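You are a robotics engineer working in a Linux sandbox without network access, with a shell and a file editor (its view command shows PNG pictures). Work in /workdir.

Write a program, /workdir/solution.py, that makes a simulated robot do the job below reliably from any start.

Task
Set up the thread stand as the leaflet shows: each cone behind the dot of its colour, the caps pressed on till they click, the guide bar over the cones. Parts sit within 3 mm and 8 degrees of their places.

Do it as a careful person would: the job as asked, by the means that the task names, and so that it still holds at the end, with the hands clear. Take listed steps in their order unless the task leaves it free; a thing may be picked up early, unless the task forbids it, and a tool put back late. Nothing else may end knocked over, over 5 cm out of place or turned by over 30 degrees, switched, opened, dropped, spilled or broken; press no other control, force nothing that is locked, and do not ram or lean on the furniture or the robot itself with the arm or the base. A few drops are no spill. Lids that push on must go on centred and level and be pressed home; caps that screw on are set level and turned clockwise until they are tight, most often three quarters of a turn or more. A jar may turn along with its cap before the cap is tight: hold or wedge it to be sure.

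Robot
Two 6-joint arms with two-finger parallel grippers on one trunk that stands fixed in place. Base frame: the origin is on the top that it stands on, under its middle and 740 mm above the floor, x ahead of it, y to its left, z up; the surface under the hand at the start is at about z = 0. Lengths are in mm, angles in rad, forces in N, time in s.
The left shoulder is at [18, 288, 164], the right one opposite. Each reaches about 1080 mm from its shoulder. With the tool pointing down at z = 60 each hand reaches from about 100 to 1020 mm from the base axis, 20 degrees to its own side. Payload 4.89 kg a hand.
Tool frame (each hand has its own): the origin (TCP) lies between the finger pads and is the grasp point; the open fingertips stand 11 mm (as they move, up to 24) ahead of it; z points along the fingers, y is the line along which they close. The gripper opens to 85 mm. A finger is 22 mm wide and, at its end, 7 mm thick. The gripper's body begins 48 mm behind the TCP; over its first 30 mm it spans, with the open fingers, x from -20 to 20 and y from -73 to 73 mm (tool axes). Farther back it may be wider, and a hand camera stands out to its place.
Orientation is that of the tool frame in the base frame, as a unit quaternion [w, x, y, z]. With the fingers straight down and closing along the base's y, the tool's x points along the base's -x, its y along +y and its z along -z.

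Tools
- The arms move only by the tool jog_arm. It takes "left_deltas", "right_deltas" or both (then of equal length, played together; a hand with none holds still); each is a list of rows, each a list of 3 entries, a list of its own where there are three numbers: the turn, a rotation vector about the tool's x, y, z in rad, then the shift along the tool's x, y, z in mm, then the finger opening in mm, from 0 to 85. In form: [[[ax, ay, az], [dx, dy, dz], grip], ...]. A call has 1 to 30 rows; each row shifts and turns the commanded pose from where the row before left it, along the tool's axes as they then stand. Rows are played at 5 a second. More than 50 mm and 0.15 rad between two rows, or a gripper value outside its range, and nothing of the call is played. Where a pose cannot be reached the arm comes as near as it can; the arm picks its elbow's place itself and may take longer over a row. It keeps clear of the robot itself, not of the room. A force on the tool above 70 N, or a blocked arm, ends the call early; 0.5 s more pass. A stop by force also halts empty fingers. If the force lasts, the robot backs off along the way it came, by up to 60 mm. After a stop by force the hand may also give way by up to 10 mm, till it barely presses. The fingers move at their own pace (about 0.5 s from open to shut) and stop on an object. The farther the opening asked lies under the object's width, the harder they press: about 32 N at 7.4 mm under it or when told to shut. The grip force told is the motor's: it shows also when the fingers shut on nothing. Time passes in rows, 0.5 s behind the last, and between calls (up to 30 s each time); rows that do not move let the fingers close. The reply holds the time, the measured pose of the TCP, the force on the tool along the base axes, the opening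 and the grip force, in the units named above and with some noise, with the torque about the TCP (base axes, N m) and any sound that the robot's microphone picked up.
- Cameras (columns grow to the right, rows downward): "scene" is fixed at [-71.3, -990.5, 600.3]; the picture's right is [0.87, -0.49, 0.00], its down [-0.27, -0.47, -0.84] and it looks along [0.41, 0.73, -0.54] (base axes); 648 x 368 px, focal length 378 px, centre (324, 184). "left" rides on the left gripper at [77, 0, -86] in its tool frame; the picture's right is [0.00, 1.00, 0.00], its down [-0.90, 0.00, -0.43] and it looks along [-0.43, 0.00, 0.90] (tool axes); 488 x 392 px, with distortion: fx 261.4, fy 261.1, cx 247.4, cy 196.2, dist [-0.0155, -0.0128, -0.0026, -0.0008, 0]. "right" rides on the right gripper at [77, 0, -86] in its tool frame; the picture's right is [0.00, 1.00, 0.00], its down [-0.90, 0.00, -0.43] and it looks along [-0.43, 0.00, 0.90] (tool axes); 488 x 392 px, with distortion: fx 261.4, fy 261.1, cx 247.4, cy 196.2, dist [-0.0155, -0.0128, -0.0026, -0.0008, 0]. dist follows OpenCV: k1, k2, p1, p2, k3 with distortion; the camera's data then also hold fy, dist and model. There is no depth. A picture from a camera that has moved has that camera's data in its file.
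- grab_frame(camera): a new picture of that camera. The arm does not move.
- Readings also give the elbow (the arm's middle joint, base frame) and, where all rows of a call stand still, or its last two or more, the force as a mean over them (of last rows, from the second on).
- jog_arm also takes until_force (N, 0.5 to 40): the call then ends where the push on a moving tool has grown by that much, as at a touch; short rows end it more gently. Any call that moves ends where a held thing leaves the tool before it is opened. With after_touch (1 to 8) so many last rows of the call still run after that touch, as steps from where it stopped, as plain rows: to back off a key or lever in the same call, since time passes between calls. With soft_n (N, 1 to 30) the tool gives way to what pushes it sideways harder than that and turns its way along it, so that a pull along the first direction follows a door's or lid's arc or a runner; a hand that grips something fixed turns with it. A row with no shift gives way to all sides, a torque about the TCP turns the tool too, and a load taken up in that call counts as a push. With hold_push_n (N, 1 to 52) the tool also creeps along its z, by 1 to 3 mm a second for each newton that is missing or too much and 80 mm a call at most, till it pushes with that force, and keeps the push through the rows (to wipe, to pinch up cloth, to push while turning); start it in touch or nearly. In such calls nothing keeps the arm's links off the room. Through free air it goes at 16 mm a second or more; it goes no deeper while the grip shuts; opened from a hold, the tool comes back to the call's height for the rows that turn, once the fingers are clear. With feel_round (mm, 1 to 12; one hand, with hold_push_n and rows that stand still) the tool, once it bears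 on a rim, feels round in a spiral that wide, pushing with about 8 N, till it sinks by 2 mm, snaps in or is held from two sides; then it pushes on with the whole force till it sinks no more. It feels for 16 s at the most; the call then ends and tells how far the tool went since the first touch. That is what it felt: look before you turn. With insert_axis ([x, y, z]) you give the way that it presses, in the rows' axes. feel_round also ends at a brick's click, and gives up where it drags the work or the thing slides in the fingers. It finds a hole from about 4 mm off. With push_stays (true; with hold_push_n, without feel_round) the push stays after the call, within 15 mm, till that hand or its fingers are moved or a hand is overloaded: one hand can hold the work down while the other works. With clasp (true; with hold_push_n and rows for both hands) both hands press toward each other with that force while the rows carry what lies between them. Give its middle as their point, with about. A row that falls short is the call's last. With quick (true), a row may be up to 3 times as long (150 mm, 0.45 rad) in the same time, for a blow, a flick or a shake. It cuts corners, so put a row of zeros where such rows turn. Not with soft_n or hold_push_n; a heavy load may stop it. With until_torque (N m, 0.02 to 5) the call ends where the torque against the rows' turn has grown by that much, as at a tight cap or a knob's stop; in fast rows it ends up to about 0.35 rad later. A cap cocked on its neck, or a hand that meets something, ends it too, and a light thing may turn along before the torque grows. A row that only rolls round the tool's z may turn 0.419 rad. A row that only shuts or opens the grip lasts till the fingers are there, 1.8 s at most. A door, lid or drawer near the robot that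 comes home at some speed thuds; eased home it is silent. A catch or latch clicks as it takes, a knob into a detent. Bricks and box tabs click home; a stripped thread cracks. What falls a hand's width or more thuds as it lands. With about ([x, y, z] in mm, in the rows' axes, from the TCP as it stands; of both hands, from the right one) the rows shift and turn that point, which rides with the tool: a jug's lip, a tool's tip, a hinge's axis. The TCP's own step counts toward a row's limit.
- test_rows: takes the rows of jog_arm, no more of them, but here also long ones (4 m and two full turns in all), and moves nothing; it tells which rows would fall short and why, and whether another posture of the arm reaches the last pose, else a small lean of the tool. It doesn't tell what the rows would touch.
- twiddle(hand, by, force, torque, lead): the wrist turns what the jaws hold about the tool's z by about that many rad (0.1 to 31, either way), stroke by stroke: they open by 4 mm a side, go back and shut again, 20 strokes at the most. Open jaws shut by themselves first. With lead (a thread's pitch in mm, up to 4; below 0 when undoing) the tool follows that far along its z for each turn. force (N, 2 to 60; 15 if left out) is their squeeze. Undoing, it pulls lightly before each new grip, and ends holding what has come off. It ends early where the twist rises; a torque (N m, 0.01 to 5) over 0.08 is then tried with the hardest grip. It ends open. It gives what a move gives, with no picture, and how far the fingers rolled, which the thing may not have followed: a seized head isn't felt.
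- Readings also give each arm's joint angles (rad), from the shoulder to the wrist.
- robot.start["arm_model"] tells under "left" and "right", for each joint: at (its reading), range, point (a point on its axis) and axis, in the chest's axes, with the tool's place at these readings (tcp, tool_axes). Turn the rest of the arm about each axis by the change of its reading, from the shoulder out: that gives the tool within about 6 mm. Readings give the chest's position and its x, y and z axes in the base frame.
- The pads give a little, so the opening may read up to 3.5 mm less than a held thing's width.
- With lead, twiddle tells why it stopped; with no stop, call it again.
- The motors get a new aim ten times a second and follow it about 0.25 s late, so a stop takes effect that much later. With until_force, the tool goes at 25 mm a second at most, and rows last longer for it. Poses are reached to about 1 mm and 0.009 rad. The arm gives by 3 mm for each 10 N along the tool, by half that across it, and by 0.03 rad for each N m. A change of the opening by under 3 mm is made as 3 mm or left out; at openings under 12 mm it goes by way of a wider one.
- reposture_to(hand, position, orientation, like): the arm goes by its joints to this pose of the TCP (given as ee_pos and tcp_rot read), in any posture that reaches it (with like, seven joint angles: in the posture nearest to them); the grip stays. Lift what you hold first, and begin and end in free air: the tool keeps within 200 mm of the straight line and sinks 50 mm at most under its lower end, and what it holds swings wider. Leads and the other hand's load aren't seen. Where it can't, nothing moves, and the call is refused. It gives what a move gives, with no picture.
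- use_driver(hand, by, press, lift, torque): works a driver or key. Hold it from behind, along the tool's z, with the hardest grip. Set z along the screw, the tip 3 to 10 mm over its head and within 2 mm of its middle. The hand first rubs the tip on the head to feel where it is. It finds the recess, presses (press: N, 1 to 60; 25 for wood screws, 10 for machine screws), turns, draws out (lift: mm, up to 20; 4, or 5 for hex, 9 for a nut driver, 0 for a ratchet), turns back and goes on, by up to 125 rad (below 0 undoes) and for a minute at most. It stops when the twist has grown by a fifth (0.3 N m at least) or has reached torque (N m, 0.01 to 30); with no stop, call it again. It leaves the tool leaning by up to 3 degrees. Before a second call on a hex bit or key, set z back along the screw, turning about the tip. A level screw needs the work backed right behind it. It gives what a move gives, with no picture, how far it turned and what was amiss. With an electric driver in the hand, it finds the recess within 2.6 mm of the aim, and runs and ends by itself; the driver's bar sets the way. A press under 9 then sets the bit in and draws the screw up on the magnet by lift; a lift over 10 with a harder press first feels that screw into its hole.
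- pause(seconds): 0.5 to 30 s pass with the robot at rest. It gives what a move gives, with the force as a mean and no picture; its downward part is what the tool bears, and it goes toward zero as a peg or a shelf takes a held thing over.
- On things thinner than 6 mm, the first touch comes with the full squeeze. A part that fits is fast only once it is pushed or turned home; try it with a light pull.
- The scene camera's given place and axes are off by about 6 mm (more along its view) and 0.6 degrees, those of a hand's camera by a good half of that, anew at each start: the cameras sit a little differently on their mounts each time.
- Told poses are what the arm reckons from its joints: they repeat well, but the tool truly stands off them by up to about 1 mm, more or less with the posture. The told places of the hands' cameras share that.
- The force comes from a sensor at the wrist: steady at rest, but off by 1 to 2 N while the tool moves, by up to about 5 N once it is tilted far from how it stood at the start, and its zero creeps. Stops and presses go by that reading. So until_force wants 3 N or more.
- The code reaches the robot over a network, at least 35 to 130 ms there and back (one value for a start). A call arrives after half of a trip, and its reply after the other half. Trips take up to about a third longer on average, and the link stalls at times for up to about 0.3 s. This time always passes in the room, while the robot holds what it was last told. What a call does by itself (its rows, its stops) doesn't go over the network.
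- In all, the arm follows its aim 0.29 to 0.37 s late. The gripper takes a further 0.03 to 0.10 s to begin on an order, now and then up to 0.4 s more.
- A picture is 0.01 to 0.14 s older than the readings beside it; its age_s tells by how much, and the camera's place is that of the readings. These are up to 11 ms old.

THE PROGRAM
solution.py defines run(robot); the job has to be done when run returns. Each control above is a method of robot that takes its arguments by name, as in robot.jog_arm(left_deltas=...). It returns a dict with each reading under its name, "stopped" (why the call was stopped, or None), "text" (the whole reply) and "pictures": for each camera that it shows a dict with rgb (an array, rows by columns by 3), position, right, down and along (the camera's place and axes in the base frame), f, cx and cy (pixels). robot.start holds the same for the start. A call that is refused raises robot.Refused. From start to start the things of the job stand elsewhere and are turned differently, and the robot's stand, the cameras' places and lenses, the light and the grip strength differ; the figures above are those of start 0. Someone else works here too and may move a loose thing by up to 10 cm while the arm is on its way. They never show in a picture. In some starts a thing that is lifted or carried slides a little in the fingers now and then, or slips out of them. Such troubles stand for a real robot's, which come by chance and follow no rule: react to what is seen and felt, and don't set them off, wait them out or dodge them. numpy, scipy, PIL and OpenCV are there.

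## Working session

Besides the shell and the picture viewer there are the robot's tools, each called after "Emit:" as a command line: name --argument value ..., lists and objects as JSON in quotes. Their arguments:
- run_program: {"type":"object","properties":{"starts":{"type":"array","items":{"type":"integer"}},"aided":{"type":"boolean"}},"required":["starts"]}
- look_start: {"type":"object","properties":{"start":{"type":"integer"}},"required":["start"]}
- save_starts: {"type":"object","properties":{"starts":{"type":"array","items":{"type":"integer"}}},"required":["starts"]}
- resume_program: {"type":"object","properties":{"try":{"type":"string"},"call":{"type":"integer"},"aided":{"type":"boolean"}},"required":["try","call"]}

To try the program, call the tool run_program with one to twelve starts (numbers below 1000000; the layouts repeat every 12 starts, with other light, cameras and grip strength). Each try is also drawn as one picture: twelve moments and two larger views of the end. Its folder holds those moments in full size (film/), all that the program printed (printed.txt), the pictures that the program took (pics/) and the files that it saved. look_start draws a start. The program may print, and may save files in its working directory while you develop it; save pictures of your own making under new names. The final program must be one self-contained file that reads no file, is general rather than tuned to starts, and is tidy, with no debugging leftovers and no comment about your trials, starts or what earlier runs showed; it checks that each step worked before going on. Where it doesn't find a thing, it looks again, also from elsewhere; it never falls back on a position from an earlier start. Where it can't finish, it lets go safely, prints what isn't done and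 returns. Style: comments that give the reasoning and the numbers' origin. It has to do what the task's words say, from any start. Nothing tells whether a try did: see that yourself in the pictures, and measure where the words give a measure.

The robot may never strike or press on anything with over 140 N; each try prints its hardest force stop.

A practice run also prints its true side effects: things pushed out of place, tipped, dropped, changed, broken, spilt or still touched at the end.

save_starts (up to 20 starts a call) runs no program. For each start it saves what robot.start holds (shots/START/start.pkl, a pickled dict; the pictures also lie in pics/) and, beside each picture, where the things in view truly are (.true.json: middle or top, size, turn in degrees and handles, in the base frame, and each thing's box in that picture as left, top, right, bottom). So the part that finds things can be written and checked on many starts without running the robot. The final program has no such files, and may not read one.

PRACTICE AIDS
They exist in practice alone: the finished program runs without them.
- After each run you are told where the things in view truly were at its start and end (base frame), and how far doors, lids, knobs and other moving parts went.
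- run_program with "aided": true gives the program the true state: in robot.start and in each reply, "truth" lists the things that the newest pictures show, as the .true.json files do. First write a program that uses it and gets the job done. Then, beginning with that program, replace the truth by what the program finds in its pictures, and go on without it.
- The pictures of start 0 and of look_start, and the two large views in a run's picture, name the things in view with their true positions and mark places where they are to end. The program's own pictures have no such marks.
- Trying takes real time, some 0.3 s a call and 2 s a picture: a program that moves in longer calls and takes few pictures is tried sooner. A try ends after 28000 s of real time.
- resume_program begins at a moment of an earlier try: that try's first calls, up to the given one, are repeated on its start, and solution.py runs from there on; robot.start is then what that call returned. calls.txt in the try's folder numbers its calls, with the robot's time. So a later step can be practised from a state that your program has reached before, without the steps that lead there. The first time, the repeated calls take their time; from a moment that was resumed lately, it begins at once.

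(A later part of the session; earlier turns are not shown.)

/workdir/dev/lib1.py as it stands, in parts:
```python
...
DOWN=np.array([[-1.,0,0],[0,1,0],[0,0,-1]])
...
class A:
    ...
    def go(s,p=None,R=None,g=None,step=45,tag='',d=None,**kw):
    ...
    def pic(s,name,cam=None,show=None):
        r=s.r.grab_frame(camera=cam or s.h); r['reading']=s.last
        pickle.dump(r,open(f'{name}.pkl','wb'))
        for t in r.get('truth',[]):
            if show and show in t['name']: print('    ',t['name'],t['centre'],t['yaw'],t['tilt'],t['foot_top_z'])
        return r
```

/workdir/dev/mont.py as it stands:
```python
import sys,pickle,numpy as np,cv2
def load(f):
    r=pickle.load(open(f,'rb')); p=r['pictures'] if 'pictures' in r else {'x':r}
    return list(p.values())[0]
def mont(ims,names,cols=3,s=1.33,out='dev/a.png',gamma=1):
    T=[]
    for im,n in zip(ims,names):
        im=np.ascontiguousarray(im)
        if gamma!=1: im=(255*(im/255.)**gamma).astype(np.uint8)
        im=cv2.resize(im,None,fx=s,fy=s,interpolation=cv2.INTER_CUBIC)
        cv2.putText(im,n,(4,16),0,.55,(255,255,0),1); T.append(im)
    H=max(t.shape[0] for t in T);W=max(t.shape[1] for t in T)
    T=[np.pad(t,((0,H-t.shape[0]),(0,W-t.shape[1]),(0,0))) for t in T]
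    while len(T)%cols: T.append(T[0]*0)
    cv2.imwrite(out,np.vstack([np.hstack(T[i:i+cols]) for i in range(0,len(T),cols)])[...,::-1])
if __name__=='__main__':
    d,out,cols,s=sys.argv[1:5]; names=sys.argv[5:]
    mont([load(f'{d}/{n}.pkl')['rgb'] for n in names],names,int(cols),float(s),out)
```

Emit:
resume_program --try "008_start0" --call 194 --aided true

```text
start 0: the program ran to its end; ended at 354 s after 80 calls; force stops 0; side effects: none; picture: runs/009_start0/film.png
truly, at the start (base frame, mm): thread stand base middle [367.0, -152.0, 74.0], turned -89.0 degrees; felt pad middle [329.0, 262.0, 5.0], turned -35.0 degrees; cone holder middle [168.0, -341.0, 24.0], turned -46.0 degrees; yellow thread cone middle [427.0, -454.0, 53.0], turned -82.0 degrees; felt pad middle [269.0, 72.0, 5.0], turned -94.0 degrees; cone holder middle [209.0, -501.0, 24.0], turned 82.0 degrees; green thread cone middle [433.0, 91.0, 53.0], turned -98.0 degrees; felt pad middle [520.0, 9.0, 5.0], turned -113.0 degrees; cone holder middle [518.0, -214.0, 24.0], turned 158.0 degrees; red thread cone middle [485.0, -336.0, 53.0], turned -86.0 degrees; cone holder middle [234.0, -661.0, 24.0], turned -59.0 degrees; blue thread cone middle [509.0, 205.0, 53.0], turned 41.0 degrees; square mast middle [557.0, -550.0, 111.0], turned -121.0 degrees; thread guide bar middle [197.0, -147.0, 13.0], turned -78.0 degrees; spool cap middle [339.0, 182.0, 8.0], turned -88.0 degrees; spool cap middle [341.0, -485.0, 8.0], turned 39.0 degrees
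truly, at the end (base frame, mm): thread stand base middle [367.0, -152.0, 74.0], turned -89.0 degrees; felt pad middle [329.0, 262.0, 5.0], turned -35.0 degrees; cone holder middle [168.0, -341.0, 24.0], turned -46.0 degrees; yellow thread cone middle [362.0, -279.0, 83.0], turned -82.0 degrees; felt pad middle [362.0, -280.0, 22.0], turned -84.0 degrees; cone holder middle [209.0, -501.0, 24.0], turned 82.0 degrees; green thread cone middle [433.0, 91.0, 53.0], turned -98.0 degrees; felt pad middle [520.0, 9.0, 5.0], turned -113.0 degrees; cone holder middle [518.0, -214.0, 24.0], turned 158.0 degrees; red thread cone middle [485.0, -336.0, 53.0], turned -86.0 degrees; felt pad middle [282.0, 380.0, 5.0], turned -13.0 degrees; blue thread cone middle [509.0, 205.0, 53.0], turned 41.0 degrees; square mast middle [411.0, -151.0, 123.0], turned -89.0 degrees; thread guide bar middle [383.0, -151.0, 220.0], turned -89.0 degrees; spool cap middle [339.0, 182.0, 8.0], turned -88.0 degrees; spool cap middle [362.0, -279.0, 145.0], turned 38.0 degrees

open t 337.6 at [ 414.4 -150.3  238.3] err [0.39 0.02 0.  ] [ 0.002 -0.008 -0.003] F [0.6, 0.2, 0.4] M [-0.03, 0.09, 0.0] w 40.0 0.1 []
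     thread guide bar [383.0, -151.0, 220.0] -89.0 4 [204.0, 236.0]
     thread guide bar [383.0, -151.0, 220.0] -89.0 4 [204.0, 236.0]
     thread guide bar [383.0, -151.0, 220.0] -89.0 4 [204.0, 236.0]
 t 345.9 at [268.2  71.5  21. ] err [-0.4 -0.3 -0.8] [0.002 0.002 0.002] F [0.7, -0.1, 1.5] M [0.03, 0.11, 0.0] w 66.0 0.1 ['the right forearm leant on something, up']
g58 t 347.0 at [268.2  71.4  20.9] err [-0.4 -0.4 -0.9] [0.002 0.002 0.002] F [0.5, 0.0, 1.4] M [0.01, 0.08, 0.0] w 58.0 0.0 []
g55 t 347.9 at [268.2  71.4  20.9] err [-0.4 -0.4 -0.9] [0.002 0.002 0.002] F [0.3, -0.2, 1.4] M [0.04, 0.04, 0.0] w 54.8 0.1 []
g52 t 349.4 at [268.2  71.4  20.9] err [-0.4 -0.4 -0.9] [0.002 0.002 0.002] F [0.6, -0.1, 1.5] M [0.01, 0.08, 0.0] w 52.0 0.0 []
     felt pad [329.0, 262.0, 5.0] -35.0 0 [0.0, 9.0]
     felt pad [362.0, -280.0, 22.0] -84.0 0 [18.0, 27.0]
     felt pad [520.0, 9.0, 5.0] -113.0 0 [0.0, 9.0]
     felt pad [282.0, 380.0, 5.0] -13.0 0 [0.0, 9.0]
lift t 350.6 at [268.4  71.2  40.6] err [-0.2 -0.6 -1.2] [0.002 0.    0.002] F [0.0, 0.3, -0.2] M [-0.04, 0.02, -0.04] w 52.0 0.0 []
     felt pad [329.0, 262.0, 5.0] -35.0 0 [0.0, 9.0]
     felt pad [362.0, -280.0, 22.0] -84.0 0 [18.0, 27.0]
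     felt pad [520.0, 9.0, 5.0] -113.0 0 [0.0, 9.0]
     felt pad [282.0, 380.0, 5.0] -13.0 0 [0.0, 9.0]
lift t 351.8 at [268.   70.7 101.2] err [-0.6 -1.1 -0.6] [0.002 0.    0.002] F [0.4, 0.3, -0.2] M [-0.04, 0.04, -0.02] w 52.0 0.1 []
     felt pad [329.0, 262.0, 5.0] -35.0 0 [0.0, 9.0]
     felt pad [362.0, -280.0, 22.0] -84.0 0 [18.0, 27.0]
     felt pad [520.0, 9.0, 5.0] -113.0 0 [0.0, 9.0]
     felt pad [282.0, 380.0, 5.0] -13.0 0 [0.0, 9.0]
g49 t 353.4 at [268.1  70.7 101.1] err [-0.5 -1.1 -0.7] [0.002 0.002 0.002] F [0.6, 0.2, -0.1] M [-0.01, 0.08, -0.02] w 48.8 0.0 []
     felt pad [329.0, 262.0, 5.0] -35.0 0 [0.0, 9.0]
     felt pad [362.0, -280.0, 22.0] -84.0 0 [18.0, 27.0]
     felt pad [520.0, 9.0, 5.0] -113.0 0 [0.0, 9.0]
     felt pad [282.0, 380.0, 5.0] -13.0 0 [0.0, 9.0]
g46 t 354.4 at [268.1  70.7 101.1] err [-0.5 -1.1 -0.7] [0.002 0.002 0.002] F [0.6, 0.4, -0.2] M [-0.04, 0.08, -0.02] w 46.0 0.0 []
     felt pad [329.0, 262.0, 5.0] -35.0 0 [0.0, 9.0]
     felt pad [362.0, -280.0, 22.0] -84.0 0 [18.0, 27.0]
     felt pad [520.0, 9.0, 5.0] -113.0 0 [0.0, 9.0]
     felt pad [282.0, 380.0, 5.0] -13.0 0 [0.0, 9.0]
```

```bash
cd /workdir; grep -v "felt pad" runs/009_start0/printed.txt | cut -c1-260; python3 dev/mont.py runs/009_start0 dev/a.png 4 1 s0 s1 s2 s3 s4 p0 p1 p2
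```

```text
try 0 -3 t 253.5 at [ 414.1 -153.5  257.6] err [ 0.02 -0.18  0.  ] [ 0.004 -0.002 -0.003] F [0.0, 0.3, 1.1] M [-0.01, -0.04, 0.02] w 24.0 31.7 ['stopped in row 9 (right hand): the force']
try 0 -2 t 259.3 at [ 414.  -151.8  250.6] err [-0.06  0.52 -0.4 ] [ 0.004 -0.002 -0.003] F [-0.8, 0.5, 0.3] M [-0.05, -0.14, 0.0] w 24.0 31.8 []
try 0 -1 t 265.4 at [ 414.2 -151.2  251. ] err [0.16 0.12 0.  ] [ 0.004 -0.002 -0.003] F [0.6, 0.4, 0.9] M [-0.02, 0.07, 0.02] w 24.0 31.5 []
try 0 0 t 271.4 at [ 413.8 -150.1  250.9] err [-0.21  0.22 -0.1 ] [ 0.004 -0.002 -0.003] F [0.2, 0.2, 0.5] M [-0.02, 0.02, 0.0] w 24.0 32.3 []
try 0 1 t 277.5 at [ 414.2 -149.1  250.6] err [ 0.21  0.22 -0.4 ] [ 0.004 -0.002 -0.003] F [-0.2, 0.0, 0.3] M [0.0, -0.02, 0.03] w 24.0 31.3 []
try 0 2 t 282.7 at [ 413.7 -148.   257.4] err [-0.27  0.32  0.  ] [ 0.006 -0.002 -0.003] F [0.4, 0.3, 1.5] M [-0.05, 0.01, 0.01] w 24.0 31.7 ['stopped in row 7 (right hand): the force']
try 0 3 t 287.8 at [ 413.9 -147.9  257.6] err [-0.04 -0.58  0.  ] [ 0.006  0.    -0.003] F [0.2, 0.8, 1.6] M [-0.1, 0.0, 0.03] w 24.0 31.5 ['stopped in row 8 (right hand): the force']
try -3 0 t 292.8 at [ 411.2 -149.9  257.5] err [0.19 0.49 0.  ] [ 0.004 -0.002 -0.003] F [-0.4, 0.0, 0.9] M [0.01, -0.09, 0.01] w 24.0 31.3 ['stopped in row 8 (right hand): the force']
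try -2 0 t 298.7 at [ 412.1 -150.2  251.3] err [0.09 0.16 0.3 ] [ 0.004 -0.002 -0.003] F [-0.1, -0.4, 0.8] M [0.07, -0.04, 0.01] w 24.0 31.2 []
try -1 0 t 304.7 at [ 412.9 -150.9  250.6] err [-0.11 -0.56 -0.4 ] [ 0.004 -0.002 -0.003] F [0.2, 0.7, 0.7] M [-0.08, 0.0, 0.0] w 24.0 32.2 []
try 1 0 t 310.8 at [ 415.  -150.1  251. ] err [-0.01  0.19  0.  ] [ 0.004 -0.002 -0.003] F [-0.3, 0.5, 0.5] M [-0.06, -0.08, 0.02] w 24.0 32.1 []
try 2 0 t 316.8 at [ 415.8 -150.7  250.9] err [-0.21 -0.43 -0.1 ] [ 0.004  0.    -0.003] F [0.3, 0.3, 0.4] M [-0.04, 0.02, 0.03] w 24.0 31.9 []
try 3 0 t 321.8 at [ 417.2 -150.3  257.5] err [ 0.19 -0.05  0.  ] [ 0.004  0.    -0.003] F [0.2, 0.4, 1.4] M [-0.07, 0.02, 0.0] w 24.0 31.9 ['stopped in row 7 (right hand): the force']
in t 329.8 at [ 414.1 -150.3  238.4] err [0.09 0.02 0.  ] [ 0.004 -0.002 -0.003] F [0.1, -0.1, 1.3] M [0.04, -0.02, 0.01] w 24.0 31.7 ['stopped in row 27 (right hand): the forc']
     thread guide bar [388.0, -151.0, 222.0] -89.0 0 [208.0, 236.0]
press8 t 331.6 at [ 414.5 -150.1  238.4] err [0.49 0.22 0.  ] [ 0.004  0.    -0.003] F [0.4, -0.3, 1.9] M [0.07, 0.05, -0.01] w 24.0 31.3 ['stopped in row 6 (right hand): the force']
press12 t 333.6 at [ 414.5 -150.   238.3] err [0.49 0.32 0.  ] [ 0.004  0.    -0.003] F [0.1, 0.6, 2.1] M [-0.08, 0.0, 0.0] w 24.0 30.9 ['stopped in row 7 (right hand): the force']
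press20 t 336.4 at [ 414.4 -150.3  238.3] err [0.39 0.02 0.  ] [ 0.002 -0.008 -0.003] F [0.5, 0.3, 2.5] M [-0.03, 0.08, 0.0] w 24.0 31.8 ['stopped in row 11 (right hand): the forc']
     thread guide bar [389.0, -151.0, 222.0] -89.0 0 [208.0, 235.0]
open t 337.6 at [ 414.4 -150.3  238.3] err [0.39 0.02 0.  ] [ 0.002 -0.008 -0.003] F [0.6, 0.2, 0.4] M [-0.03, 0.09, 0.0] w 40.0 0.1 []
     thread guide bar [383.0, -151.0, 220.0] -89.0 4 [204.0, 236.0]
     thread guide bar [383.0, -151.0, 220.0] -89.0 4 [204.0, 236.0]
     thread guide bar [383.0, -151.0, 220.0] -89.0 4 [204.0, 236.0]
 t 345.9 at [268.2  71.5  21. ] err [-0.4 -0.3 -0.8] [0.002 0.002 0.002] F [0.7, -0.1, 1.5] M [0.03, 0.11, 0.0] w 66.0 0.1 ['the right forearm leant on something, up']
g58 t 347.0 at [268.2  71.4  20.9] err [-0.4 -0.4 -0.9] [0.002 0.002 0.002] F [0.5, 0.0, 1.4] M [0.01, 0.08, 0.0] w 58.0 0.0 []
g55 t 347.9 at [268.2  71.4  20.9] err [-0.4 -0.4 -0.9] [0.002 0.002 0.002] F [0.3, -0.2, 1.4] M [0.04, 0.04, 0.0] w 54.8 0.1 []
g52 t 349.4 at [268.2  71.4  20.9] err [-0.4 -0.4 -0.9] [0.002 0.002 0.002] F [0.6, -0.1, 1.5] M [0.01, 0.08, 0.0] w 52.0 0.0 []
lift t 350.6 at [268.4  71.2  40.6] err [-0.2 -0.6 -1.2] [0.002 0.    0.002] F [0.0, 0.3, -0.2] M [-0.04, 0.02, -0.04] w 52.0 0.0 []
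lift t 351.8 at [268.   70.7 101.2] err [-0.6 -1.1 -0.6] [0.002 0.    0.002] F [0.4, 0.3, -0.2] M [-0.04, 0.04, -0.02] w 52.0 0.1 []
g49 t 353.4 at [268.1  70.7 101.1] err [-0.5 -1.1 -0.7] [0.002 0.002 0.002] F [0.6, 0.2, -0.1] M [-0.01, 0.08, -0.02] w 48.8 0.0 []
g46 t 354.4 at [268.1  70.7 101.1] err [-0.5 -1.1 -0.7] [0.002 0.002 0.002] F [0.6, 0.4, -0.2] M [-0.04, 0.08, -0.02] w 46.0 0.0 []
```

View /workdir/dev/a.png

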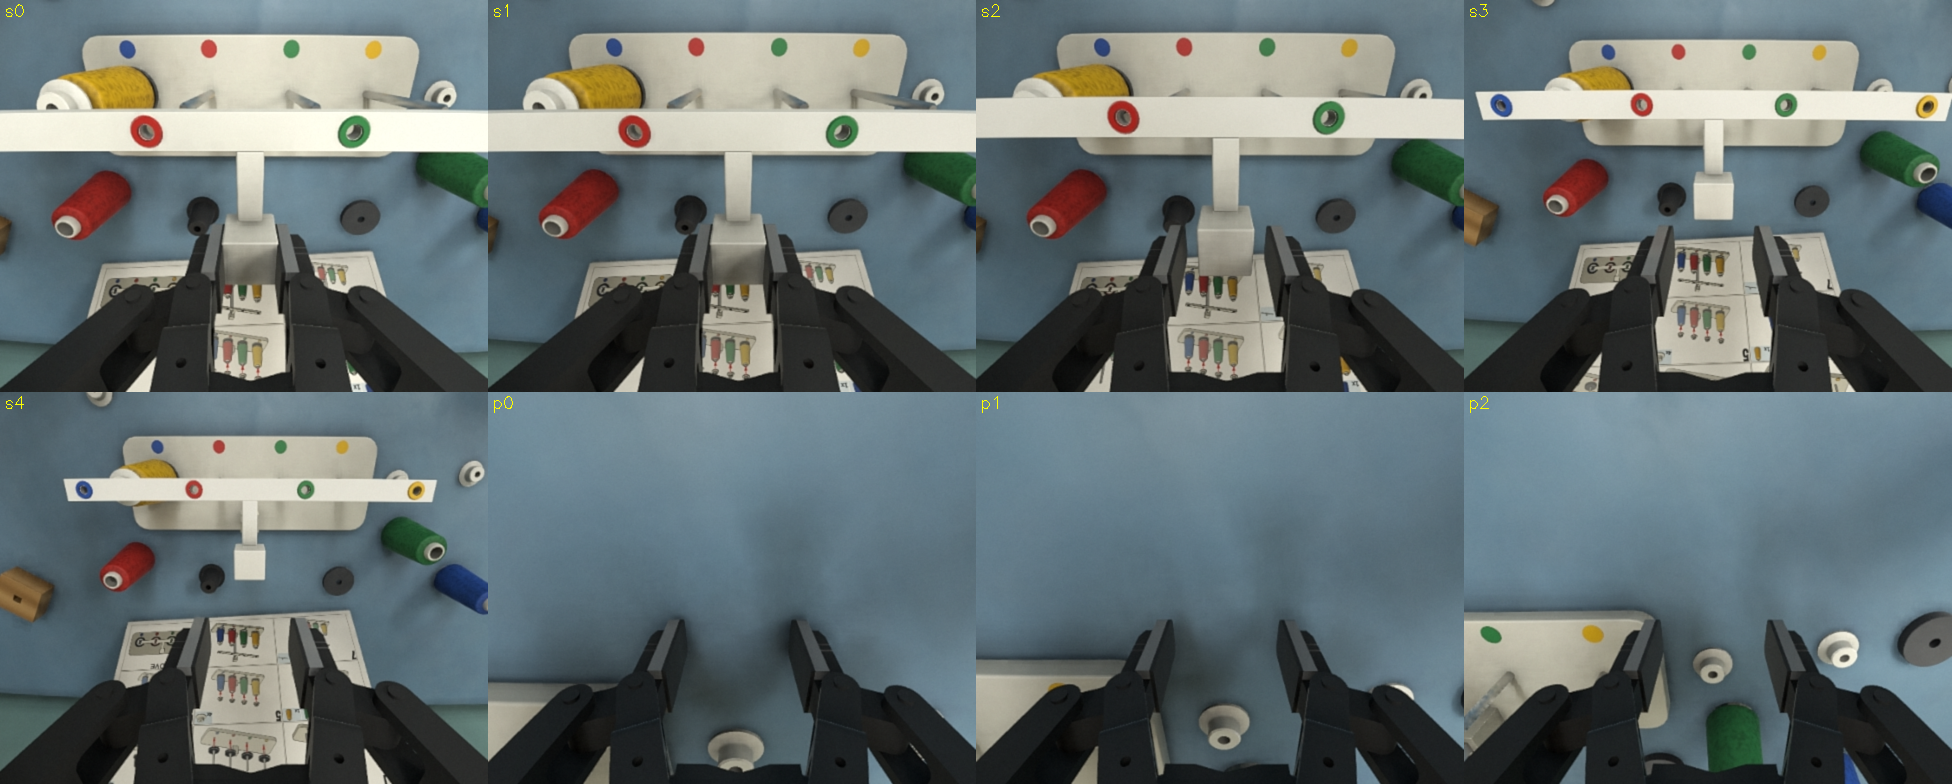

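View /workdir/runs/009_start0/film.png

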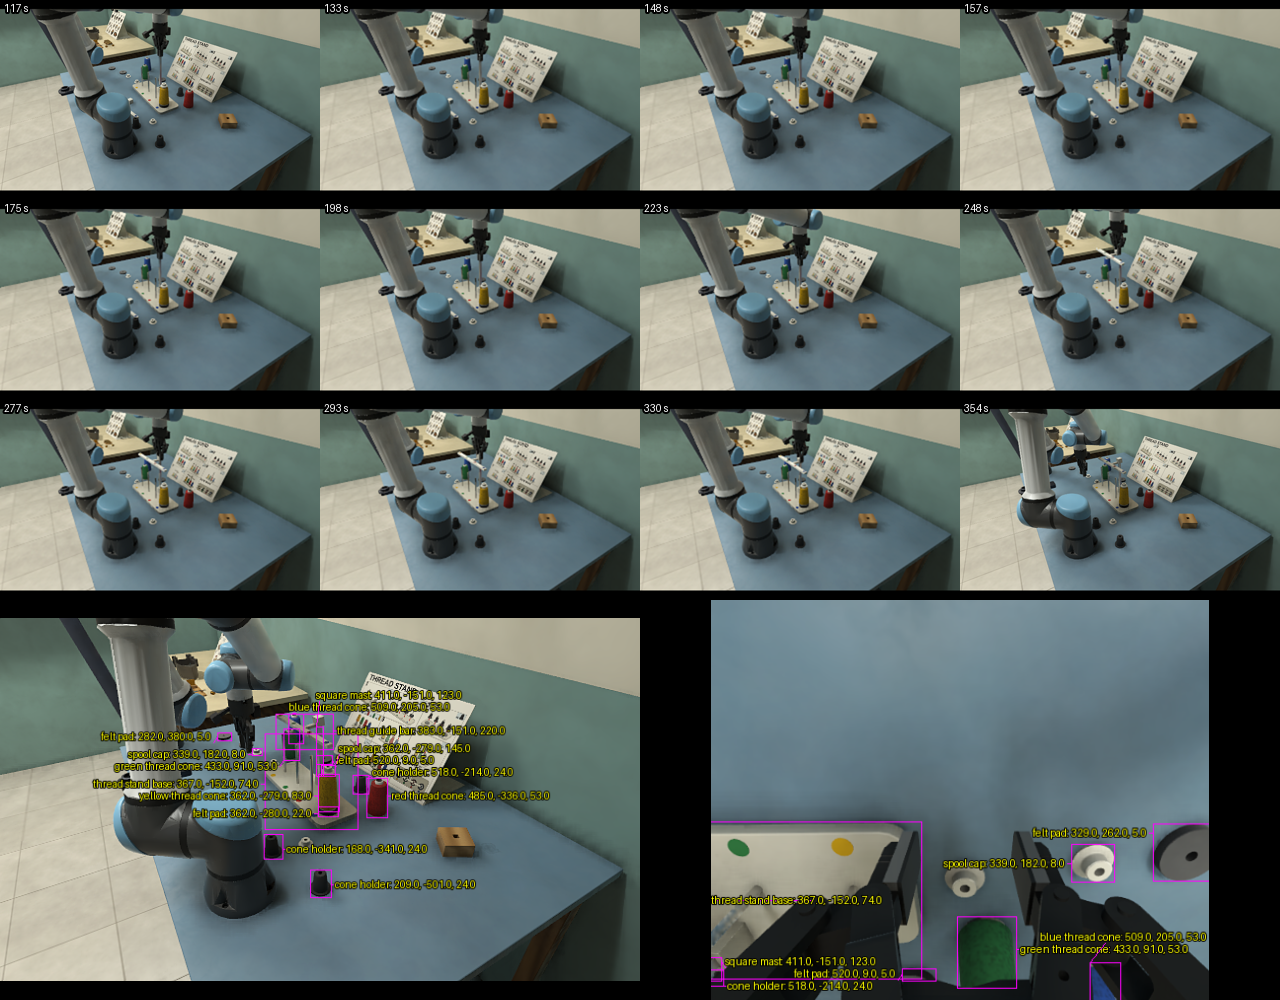

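```bash
cd /workdir; tail -1 runs/009_start0/calls.txt; cat > dev/e8.py <<'E'
def run(robot):
    a=A(robot,'right'); a.g=66
    y=.0234; ex=np.array([np.cos(y),np.sin(y),0]); ey=np.array([-np.sin(y),np.cos(y),0]); o=np.array([316.04,-152.61,0]); Z=np.array([0,0,1.])
    a.R=DOWN
    a.go([428,-453,330]); 
    L=A(robot,'left'); L.R=DOWN
    L.go([400,400,400],g=66); L.go([329,262,200]); L.go([329,262,50]); L.go([329,262,22.5],step=10,until_force=8); L.pic('p0')
    for g in (58,55,52): L.go(g=g,tag='g%d'%g)
    L.pic('p1'); L.go(d=20*Z,step=10,tag='lift'); L.pic('p2'); L.go(d=60*Z,tag='lift'); L.pic('p3')
    L.go(d=[0,100,0]); L.go(d=[0,-100,0]); L.pic('p4')
    for g in (49,46,43): L.go(g=g,tag='g%d'%g);L.pic('g%d'%g)
    L.go([329,262,24]); L.go(g=66,tag='open'); L.go(d=40*Z); L.pic('p5')
    print(L.last['text'])
    print(robot.start['arm_model'] if 'arm_model' in robot.start else None)
E
cat dev/lib1.py dev/e8.py > solution.py
```

```text
274 354.4 s grab_frame
```

Emit:
resume_program --try "009_start0" --call 274 --aided true

```text
start 0: the program ran to its end; ended at 380 s after 27 calls; force stops 0; side effects: none; picture: runs/010_start0/film.png
truly, at the start (base frame, mm): thread stand base middle [367.0, -152.0, 74.0], turned -89.0 degrees; felt pad middle [329.0, 262.0, 5.0], turned -35.0 degrees; cone holder middle [168.0, -341.0, 24.0], turned -46.0 degrees; yellow thread cone middle [427.0, -454.0, 53.0], turned -82.0 degrees; felt pad middle [269.0, 72.0, 5.0], turned -94.0 degrees; cone holder middle [209.0, -501.0, 24.0], turned 82.0 degrees; green thread cone middle [433.0, 91.0, 53.0], turned -98.0 degrees; felt pad middle [520.0, 9.0, 5.0], turned -113.0 degrees; cone holder middle [518.0, -214.0, 24.0], turned 158.0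 degrees; red thread cone middle [485.0, -336.0, 53.0], turned -86.0 degrees; cone holder middle [234.0, -661.0, 24.0], turned -59.0 degrees; blue thread cone middle [509.0, 205.0, 53.0], turned 41.0 degrees; square mast middle [557.0, -550.0, 111.0], turned -121.0 degrees; thread guide bar middle [197.0, -147.0, 13.0], turned -78.0 degrees; spool cap middle [339.0, 182.0, 8.0], turned -88.0 degrees; spool cap middle [341.0, -485.0, 8.0], turned 39.0 degrees
truly, at the end (base frame, mm): thread stand base middle [367.0, -152.0, 74.0], turned -89.0 degrees; felt pad middle [329.0, 261.0, 5.0], turned -36.0 degrees; cone holder middle [168.0, -341.0, 24.0], turned -46.0 degrees; yellow thread cone middle [362.0, -279.0, 83.0], turned -82.0 degrees; felt pad middle [362.0, -280.0, 22.0], turned -84.0 degrees; cone holder middle [209.0, -501.0, 24.0], turned 82.0 degrees; green thread cone middle [433.0, 91.0, 53.0], turned -98.0 degrees; felt pad middle [520.0, 9.0, 5.0], turned -113.0 degrees; cone holder middle [518.0, -214.0, 24.0], turned 158.0 degrees; red thread cone middle [485.0, -336.0, 53.0], turned -86.0 degrees; felt pad middle [282.0, 380.0, 5.0], turned -13.0 degrees; blue thread cone middle [509.0, 205.0, 53.0], turned 41.0 degrees; square mast middle [411.0, -149.0, 123.0], turned -89.0 degrees; thread guide bar middle [383.0, -149.0, 220.0], turned -89.0 degrees; spool cap middle [339.0, 182.0, 8.0], turned -88.0 degrees; spool cap middle [362.0, -279.0, 145.0], turned 38.0 degrees
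76.6 at [329.2 260.9 102.2] err [ 0.2 -1.1 -0.3] [ 0.     0.    -0.002] F [-0.2, 0.6, 0.0] M [-0.1, 0.0, 0.01] w 44.0 4.0 []
open t 378.9 at [329.1 261.1  24.1] err [ 0.1 -0.9  0.1] [ 0.     0.    -0.002] F [0.0, 0.1, -0.1] M [-0.05, -0.01, 0.03] w 66.0 0.1 []
t: 379.9
left_ee_pos: [329.2, 261.3, 64.1]
left_tcp_rot: [0.0, -0.001, 1.0, 0.0]
left_contact_force: [0.2, 0.0, -0.1]
left_moment: [0.0, 0.04, 0.02]
left_width: 66.0
left_gripper_force: 0.0
left_joint angles: [0.089, -0.241, 0.0, 2.574, 2.334, 1.571, 0.091]
left_elbow: [-41.8, 422.0, 576.7]
right_ee_pos: [427.6, -451.6, 330.8]
right_tcp_rot: [0.002, 0.0, 1.0, -0.002]
right_contact_force: [0.3, 0.6, 0.8]
right_moment: [-0.08, 0.05, 0.0]
right_width: 66.0
right_gripper_force: 0.0
right_joint angles: [-0.456, -0.358, 0.0, 1.902, 1.55, 1.573, -0.456]
right_elbow: [-70.1, -348.0, 562.0]
left joints allow a turn about the tool's z of: [3.142, -2.967]
chest position: [-0.1, -0.0, 164.1]
chest axes: [[1.0, 0.0001, 0.0], [-0.0001, 1.0, 0.0], [0.0, 0.0, 1.0]]
{'left': {'at': [0.30631, 0.39811, 0.0, 1.34862, 1.74777, 1.5701, 0.30718], 'range': [[-2.96706, 2.96706], [-1.65806, 1.95477], [0.0, 0.0], [0.03491, 2.86234], [-1.15192, 4.76475], [-2.96706, 2.96706], [-3.05433, 3.05433]], 'point': [[60.0, 420.0, 0.0], [18.4, 288.4, 0.0], [18.4, 288.4, 0.0], [215.0, 363.7, 391.8], [583.0, 247.3, 323.2], [544.7, 126.2, 323.2], [640.1, 96.0, 223.3]], 'axis': [[0.0, 0.0, -1.0], [0.3015, 0.9535, 0.0], [0.0, 0.0, 0.0], [0.3015, 0.9535, 0.0], [-0.3015, -0.9535, 0.0], [0.9535, -0.3015, 0.0011], [-0.0008, 0.001, 1.0]], 'slides': [False, False, False, False, False, False, False], 'tcp': [640.3, 95.8, 81.3], 'tool_axes': [[-1.0, -0.0009, -0.0008], [-0.0009, 1.0, -0.001], [0.0008, -0.001, -1.0]]}, 'right': {'at': [-0.26005, -0.11589, 0.0, 1.70519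, 1.59034, 1.57219, -0.2611], 'range': [[-2.96706, 2.96706], [-1.65806, 1.95477], [0.0, 0.0], [0.03491, 2.86234], [-1.15192, 4.76475], [-2.96706, 2.96706], [-3.05433, 3.05433]], 'point': [[60.0, -420.0, 0.0], [95.5, -286.6, 0.0], [95.5, -286.6, 0.0], [14.3, -400.6, 422.2], [393.1, -501.4, 415.0], [425.7, -378.7, 415.0], [522.4, -404.6, 315.1]], 'axis': [[0.0, 0.0, 1.0], [0.2572, 0.9664, 0.0], [0.0, 0.0, 0.0], [0.2572, 0.9664, 0.0], [-0.2572, -0.9664, 0.0], [-0.9664, 0.2572, -0.0011], [0.0007, -0.0017, -1.0]], 'slides': [False, False, False, False, False, False, False], 'tcp': [522.5, -404.8, 173.0], 'tool_axes': [[-1.0, -0.0009, -0.0007], [-0.0009, 1.0, -0.0017], [0.0007, -0.0017, -1.0]]}}
```

```bash
cd /workdir; cut -c1-260 runs/010_start0/printed.txt | head -12; python3 dev/mont.py runs/010_start0 dev/a.png 3 1.3 p0 p1 p2 p3 p4 g49 g46 g43 p5
```

```text
g58 t 365.7 at [329.4 261.3  22.4] err [ 0.4 -0.7 -0.1] [ 0.002  0.    -0.002] F [0.2, 0.2, 0.5] M [-0.02, 0.01, 0.03] w 58.5 0.0 []
g55 t 366.6 at [329.4 261.3  22.3] err [ 0.4 -0.7 -0.2] [ 0.002  0.    -0.002] F [0.3, 0.3, 0.6] M [-0.04, 0.04, 0.03] w 55.2 0.1 []
g52 t 368.2 at [329.3 261.3  22.6] err [ 0.3 -0.7  0.1] [ 0.     0.    -0.002] F [0.4, 0.0, 0.5] M [0.0, 0.06, 0.03] w 52.5 1.0 ['stopped in row 1 (left hand): the held t']
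lift t 369.4 at [329.6 261.6  42.4] err [ 0.6 -0.4 -0.1] [ 0.    -0.002 -0.002] F [0.0, 0.3, -0.2] M [-0.05, 0.02, 0.02] w 52.5 0.5 []
lift t 370.6 at [329.  261.5 102.6] err [ 0.  -0.5  0.1] [ 0.    -0.002 -0.002] F [0.0, 0.1, -0.2] M [0.0, 0.0, 0.03] w 52.5 0.9 []
g49 t 374.2 at [329.2 260.9 102.3] err [ 0.2 -1.1 -0.2] [ 0.     0.    -0.002] F [-0.3, 0.9, 0.0] M [-0.14, -0.03, 0.02] w 49.2 2.0 []
g46 t 375.4 at [329.2 260.9 102.2] err [ 0.2 -1.1 -0.3] [ 0.     0.    -0.002] F [-0.3, 0.6, 0.1] M [-0.1, -0.03, 0.02] w 46.8 1.7 []
g43 t 376.6 at [329.2 260.9 102.2] err [ 0.2 -1.1 -0.3] [ 0.     0.    -0.002] F [-0.2, 0.6, 0.0] M [-0.1, 0.0, 0.01] w 44.0 4.0 []
open t 378.9 at [329.1 261.1  24.1] err [ 0.1 -0.9  0.1] [ 0.     0.    -0.002] F [0.0, 0.1, -0.1] M [-0.05, -0.01, 0.03] w 66.0 0.1 []
t: 379.9
left_ee_pos: [329.2, 261.3, 64.1]
left_tcp_rot: [0.0, -0.001, 1.0, 0.0]
```

View /workdir/dev/a.png

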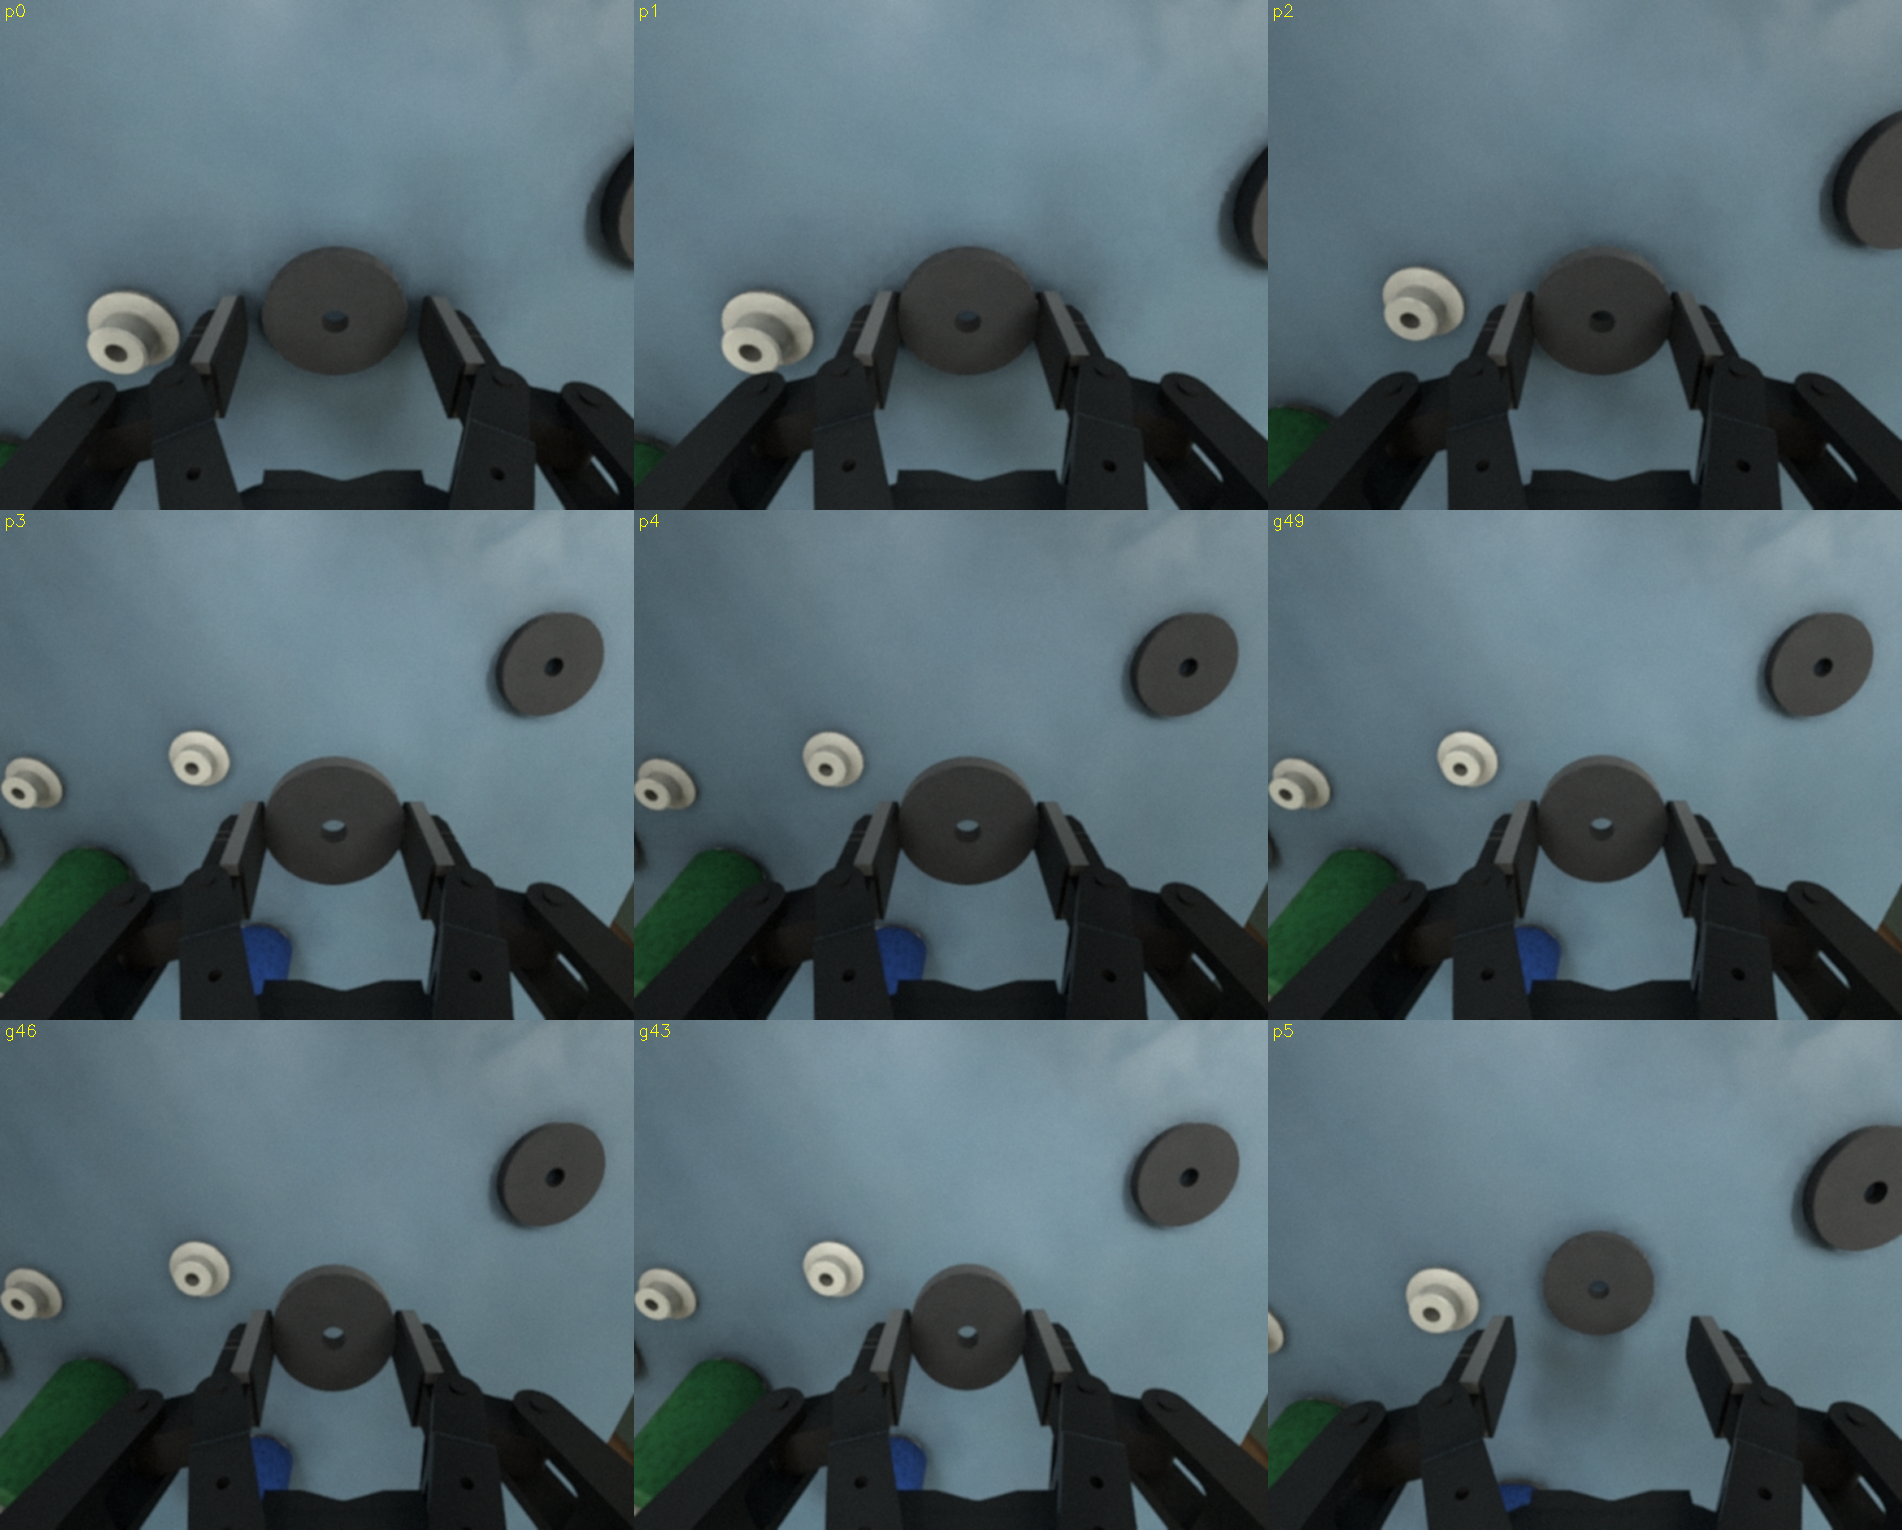

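```bash
mkdir -p /workdir/dev/src; cd /workdir/dev/src
cat > 00_head.py <<'E'
"""Sets up the thread stand in the leaflet's order: felt pads, cone holders, cones, caps, mast, guide bar.

The hand cameras survey the table and are calibrated on the stand's four dots. Each part is then looked at
from close by, taken with a grip that clears its neighbours, measured in the fingers and lowered under a force
guard. Lengths are in mm, angles in rad, forces in N. Sizes of parts and of the hand were measured in pictures
of the hand cameras; those of the arm come from its joint model.
"""
import itertools
from dataclasses import dataclass, field

import cv2
import numpy as np
from scipy.optimize import least_squares
from scipy.spatial.transform import Rotation

UP = np.array([0.0, 0.0, 1.0])
DOWN = np.diag([-1.0, 1.0, -1.0])      # tool axes with the fingers down and the camera on the robot's side


class Trouble(Exception):
    """A step did not go as it should; the message says what was seen or felt."""


def turn(vector):
    return Rotation.from_rotvec(vector).as_matrix()


def turn_vector(matrix):
    return Rotation.from_matrix(matrix).as_rotvec()


def wrap(angle, period=2 * np.pi):
    return (angle + period / 2) % period - period / 2


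def unit(vector):
    return vector / np.linalg.norm(vector, axis=-1, keepdims=True)


def box_corners(x, y, z):
    return np.array(list(itertools.product(x, y, z)), float)


E
cat > 10_arm.py <<'E'
# ---------------------------------------------------------------------------------------------------------------
# The robot. A pose is (x, y, z, yaw, tilt): the fingers always close along a level line, yaw turns the tool about
# the vertical, and tilt leans it so that its camera comes over the fingers.
# ---------------------------------------------------------------------------------------------------------------

ARM_FOOT = (60.0, 420.0)               # x and |y| of an arm's first axis
SHOULDER_Z, UPPER_ARM, FOREARM = 164.0, 425.0, 392.0
SHOULDER_ASIDE, WRIST_ASIDE = 138.0, 134.0     # from the arm's plane, toward the robot's middle
WRIST_LINK, WRIST_TO_TCP = 100.0, 242.0
ROW_SHIFT, ROW_TURN = 45.0, 0.14       # a tenth under jog_arm's limits


def pose(point, yaw=0.0, tilt=0.0):
    return np.array([*point, yaw, tilt], float)


def raised(q, height):
    return q + [0, 0, height, 0, 0]


def axes(q):
    return turn(q[3] * UP) @ turn([0, q[4], 0]) @ DOWN


def fingertip(opening):
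    """How far the fingertips stand ahead of the TCP; the linkage draws them back as it opens."""
    return np.interp(opening, [12, 24, 40, 54, 70, 85], [24.5, 24.2, 22.5, 20.3, 16.3, 11.1])


def hand_pieces(opening):
    """The hand as convex pieces in the tool frame: each is two cross-sections of four corners."""
    half, tip = opening / 2, fingertip(opening)

    def section(width, y0, y1, z):
        return box_corners((-width, width), (y0, y1), (z,))

    finger = [section(11, half, half + 7.5, tip), section(11, half, half + 14, tip - 33),
              section(19, half + 3, half + 31, tip - 43), section(20, 8, 73, -72), section(20, 8, 70, -95)]
    pieces = [np.array([a, b]) * [1, side, 1] for a, b in zip(finger, finger[1:]) for side in (1, -1)]
    for x, y, z in (((-20, 20), 45, (-48, -100)),       # palm
                    ((-58, -20), 19, (-83, -120)),      # plug box
                    ((60, 97), 17, (-84, -118))):       # camera
        pieces.append(np.array([box_corners(x, (-y, y), (level,)) for level in z]))
    return pieces


def hand_points(opening):
    """Points all over the hand, at most 8 mm apart, so that not even a pin can pass between them."""
    points = []
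    for piece in hand_pieces(opening):
        c = piece.reshape(2, 2, 2, 3)
        weights = []
        for axis in range(3):
            length = np.linalg.norm(np.diff(c, axis=axis), axis=-1).max()
            t = np.linspace(0, 1, int(length / 8) + 2)
            weights.append(np.c_[1 - t, t])
        grid = np.einsum('ai,bj,ck,ijkd->abcd', *weights, c)
        skin = np.ones(grid.shape[:3], bool)
        skin[1:-1, 1:-1, 1:-1] = False
        points.append(grid[skin])
    return np.vstack(points)


class Arm:
    """One arm with its camera. jog_arm adds its rows to the pose last commanded, so that pose is tracked here."""

    def __init__(self, robot, hand):
        self.robot, self.hand = robot, hand
        self.side = 1 if hand == 'left' else -1
        self.foot = np.array([ARM_FOOT[0], self.side * ARM_FOOT[1], 0.0])
        self.reply = robot.start
        self.point, self.axes = self.measured()
        self.opening = float(np.clip(self.width, 0, 85))
        self.mount = np.zeros(6)       # shift and turn of the camera from its told place, in its own axes

    @property
    def width(self):
        return self.reply[self.hand + '_width']

    @property
    def q(self):
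        """The commanded pose, with the yaw counted so that the last joint stays within half a turn of its middle."""
        yaw = np.arctan2(-self.axes[0, 1], self.axes[1, 1])
        tilt = np.arctan2(self.axes[2, 0], -self.axes[2, 2])
        return self.unwound(pose(self.point, yaw, tilt))

    def measured(self):
        w, x, y, z = self.reply[self.hand + '_tcp_rot']
        return np.array(self.reply[self.hand + '_ee_pos'], float), Rotation.from_quat([x, y, z, w]).as_matrix()

    def wrist(self, q):
        """Distance and bearing of the wrist from the arm's foot, and the bearing of the arm's plane."""
        offset = q[:3] - WRIST_TO_TCP * axes(q)[:, 2] - self.foot
        distance, bearing = np.hypot(*offset[:2]), np.arctan2(offset[1], offset[0])
        return distance, bearing, bearing + self.side * np.arcsin(min(1.0, WRIST_ASIDE / distance))

    def unwound(self, q):
        plane = self.wrist(q)[2]
        return pose(q[:3], plane + wrap(q[3] - plane), q[4])

    def links(self, q):
        """The arm at a pose, elbow up, as capsules (end, end, radius); None if it is out of reach."""
        plane = self.wrist(q)[2]
        out = np.array([np.cos(plane), np.sin(plane), 0])
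        inward = self.side * np.cross(out, UP)
        along = axes(q)[:, 2]
        wrist = q[:3] - WRIST_TO_TCP * along
        joint = wrist - WRIST_LINK * unit(self.side * np.cross(inward, along))
        shoulder = self.foot + SHOULDER_Z * UP
        reach, rise = (joint - shoulder) @ out, joint[2] - SHOULDER_Z
        span = np.hypot(reach, rise)
        if not 125 < span < UPPER_ARM + FOREARM - 10:
            return None
        angle = np.arctan2(rise, reach) + np.arccos((span ** 2 + UPPER_ARM ** 2 - FOREARM ** 2) / (2 * span * UPPER_ARM))
        elbow = shoulder + UPPER_ARM * (np.cos(angle) * out + np.sin(angle) * UP)
        aside = SHOULDER_ASIDE * inward
        return [(self.foot, shoulder, 76), (shoulder, shoulder + 1.15 * aside, 62), (shoulder + aside, elbow + aside, 55),
                (elbow, elbow + 1.1 * aside, 58), (elbow, joint - WRIST_ASIDE * inward, 42),
                (joint - (WRIST_ASIDE + 15) * inward, joint, 42), (joint, wrist, 42),
                (wrist - 20 * along, q[:3] - 125 * along, 42)]

    def sweep(self, start, goal):
        """Poses from start to goal that swing the wrist round the arm's foot, so it never cuts across the arm."""
        (r0, b0, _), (r1, b1, _) = self.wrist(start), self.wrist(goal)
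        count = 1 + int(max(np.hypot(r1 - r0, max(r0, r1) * (b1 - b0)) / 60, abs(goal[3:] - start[3:]).max() / 0.2))
        path = []
        for t in np.linspace(0, 1, count + 1)[1:]:
            q = start + t * (goal - start)
            r, b = r0 + t * (r1 - r0), b0 + t * (b1 - b0)
            q[:2] = self.foot[:2] + r * np.array([np.cos(b), np.sin(b)]) + WRIST_TO_TCP * axes(q)[:2, 2]
            path.append(q)
        return path

    def rows(self, path, step=ROW_SHIFT, step_turn=ROW_TURN):
        """The rows that lead through the poses, and the commanded place and axes after each."""
        point, frame = self.point, self.axes
        rows, places = [], []
        for q in path:
            shift, spin = q[:3] - point, turn_vector(frame.T @ axes(q))
            count = int(max(1, np.ceil(np.linalg.norm(shift) / step), np.ceil(np.linalg.norm(spin) / step_turn)))
            for _ in range(count):
                rows.append([(spin / count).tolist(), (frame.T @ shift / count).tolist(), self.opening])
                point, frame = point + shift / count, frame @ turn(spin / count)
                places.append((point, frame))
        return rows, places

    def can_follow(self, path):
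        """Asks the robot whether the path is in reach and clear of the robot itself."""
        keep = np.unique(np.linspace(len(path) - 1, 0, 30).round().astype(int))
        rows, _ = self.rows([path[i] for i in keep], 4000, np.pi)
        try:
            return 'fall short' not in self.robot.test_rows(**{self.hand + '_deltas': rows})['text']
        except self.robot.Refused:
            return False

    def follow(self, path, step=ROW_SHIFT, guard=None):
        """Moves through the poses. Returns True if a touch of `guard` newtons ended the move."""
        rows, places = self.rows(path, step)
        options = {'until_force': guard} if guard else {}
        for first in range(0, len(rows), 30):
            self.reply = self.robot.jog_arm(**{self.hand + '_deltas': rows[first:first + 30]}, **options)
            point, frame = self.measured()
            aim, aim_axes = places[first:first + 30][-1]
            stopped = self.reply['stopped']
            if not stopped and np.linalg.norm(point - aim) < 6:
                # The arm rests within about 1 mm and 0.009 rad of its aim, on either side: leaning a little toward
                # each reading keeps the tracked pose from drifting.
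                self.point = aim + 0.25 * (point - aim)
                self.axes = aim_axes @ turn(0.25 * turn_vector(aim_axes.T @ frame))
                continue
            self.point, self.axes = point, frame
            if guard and stopped and 'force' in stopped:
                return True
            raise Trouble(stopped or f'the {self.hand} arm fell short of its aim')
        return False

    def grip(self, opening):
        """Two still rows let the fingers settle. Returns the opening that they came to."""
        self.opening = float(opening)
        self.reply = self.robot.jog_arm(**{self.hand + '_deltas': [[[0, 0, 0], [0, 0, 0], self.opening]] * 2})
        return self.width


E
cat > ../dbg.py <<'E'

# ---- dev only -------------------------------------------------------------------------------------------------
import pickle as _pk, time as _tm
class _Spy:
    def __init__(s, r):
        s._r = r; s.log = []; s.n = 0; s.last = r.start
    def __getattr__(s, k):
        f = getattr(s._r, k)
        if k in ('start', 'Refused') or not callable(f): return f
        def call(**kw):
            out = f(**kw); s.n += 1
            if k == 'jog_arm': s.last = out
            s.log.append((s.n, k, kw, out, _NOTE[:])); _NOTE.clear()
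            return out
        return call
_NOTE = []
_run = run
def run(robot):
    spy = _Spy(robot); globals()['SPY'] = spy; t = _tm.process_time()
    try:
        _run(spy)
    finally:
        _pk.dump(dict(start=robot.start, log=spy.log), open('log.pkl', 'wb'))
        print('cpu', round(_tm.process_time() - t))
E
cat > ../e9.py <<'E'
def run(robot):
    arms=[Arm(robot,h) for h in ('left','right')]
    for a in arms:
        q=a.q; q[2]=420; a.follow([q])
    for a in arms:
        a.follow(a.sweep(a.q,pose((380,700*a.side,420))))
    for a in arms:
        s=a.side
        for v in [(400,640,420,.25,.5),(480,620,420,0,.05),(520,330,420,0,0),(400,260,420,-.2,.5),(340,40,420,0,.3),(480,60,420,0,0),(330,230,420,0,0)]:
            q=pose((v[0],v[1]*s,v[2]),v[3]*s,v[4]); p=a.sweep(a.q,q)
            ok=a.can_follow(p)
            if not ok: print('cannot',a.hand,v); continue
            a.follow(p); robot.grab_frame(camera=a.hand)
            L=a.links(q); print(a.hand,(a.measured()[0]-q[:3]).round(1),(L[2][1]-a.reply[a.hand+'_elbow']).round(),L[3][0].round(),a.reply[a.hand+'_elbow']) if v[0]==340 else None
        a.follow(a.sweep(a.q,pose((380,700*a.side,420))))
E
cd /workdir; cat dev/src/00_head.py dev/src/10_arm.py dev/e9.py dev/dbg.py > solution.py; python3 -c "
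import solution as s, numpy as np
print(len(s.hand_points(60)))"
```

```text
2062
```

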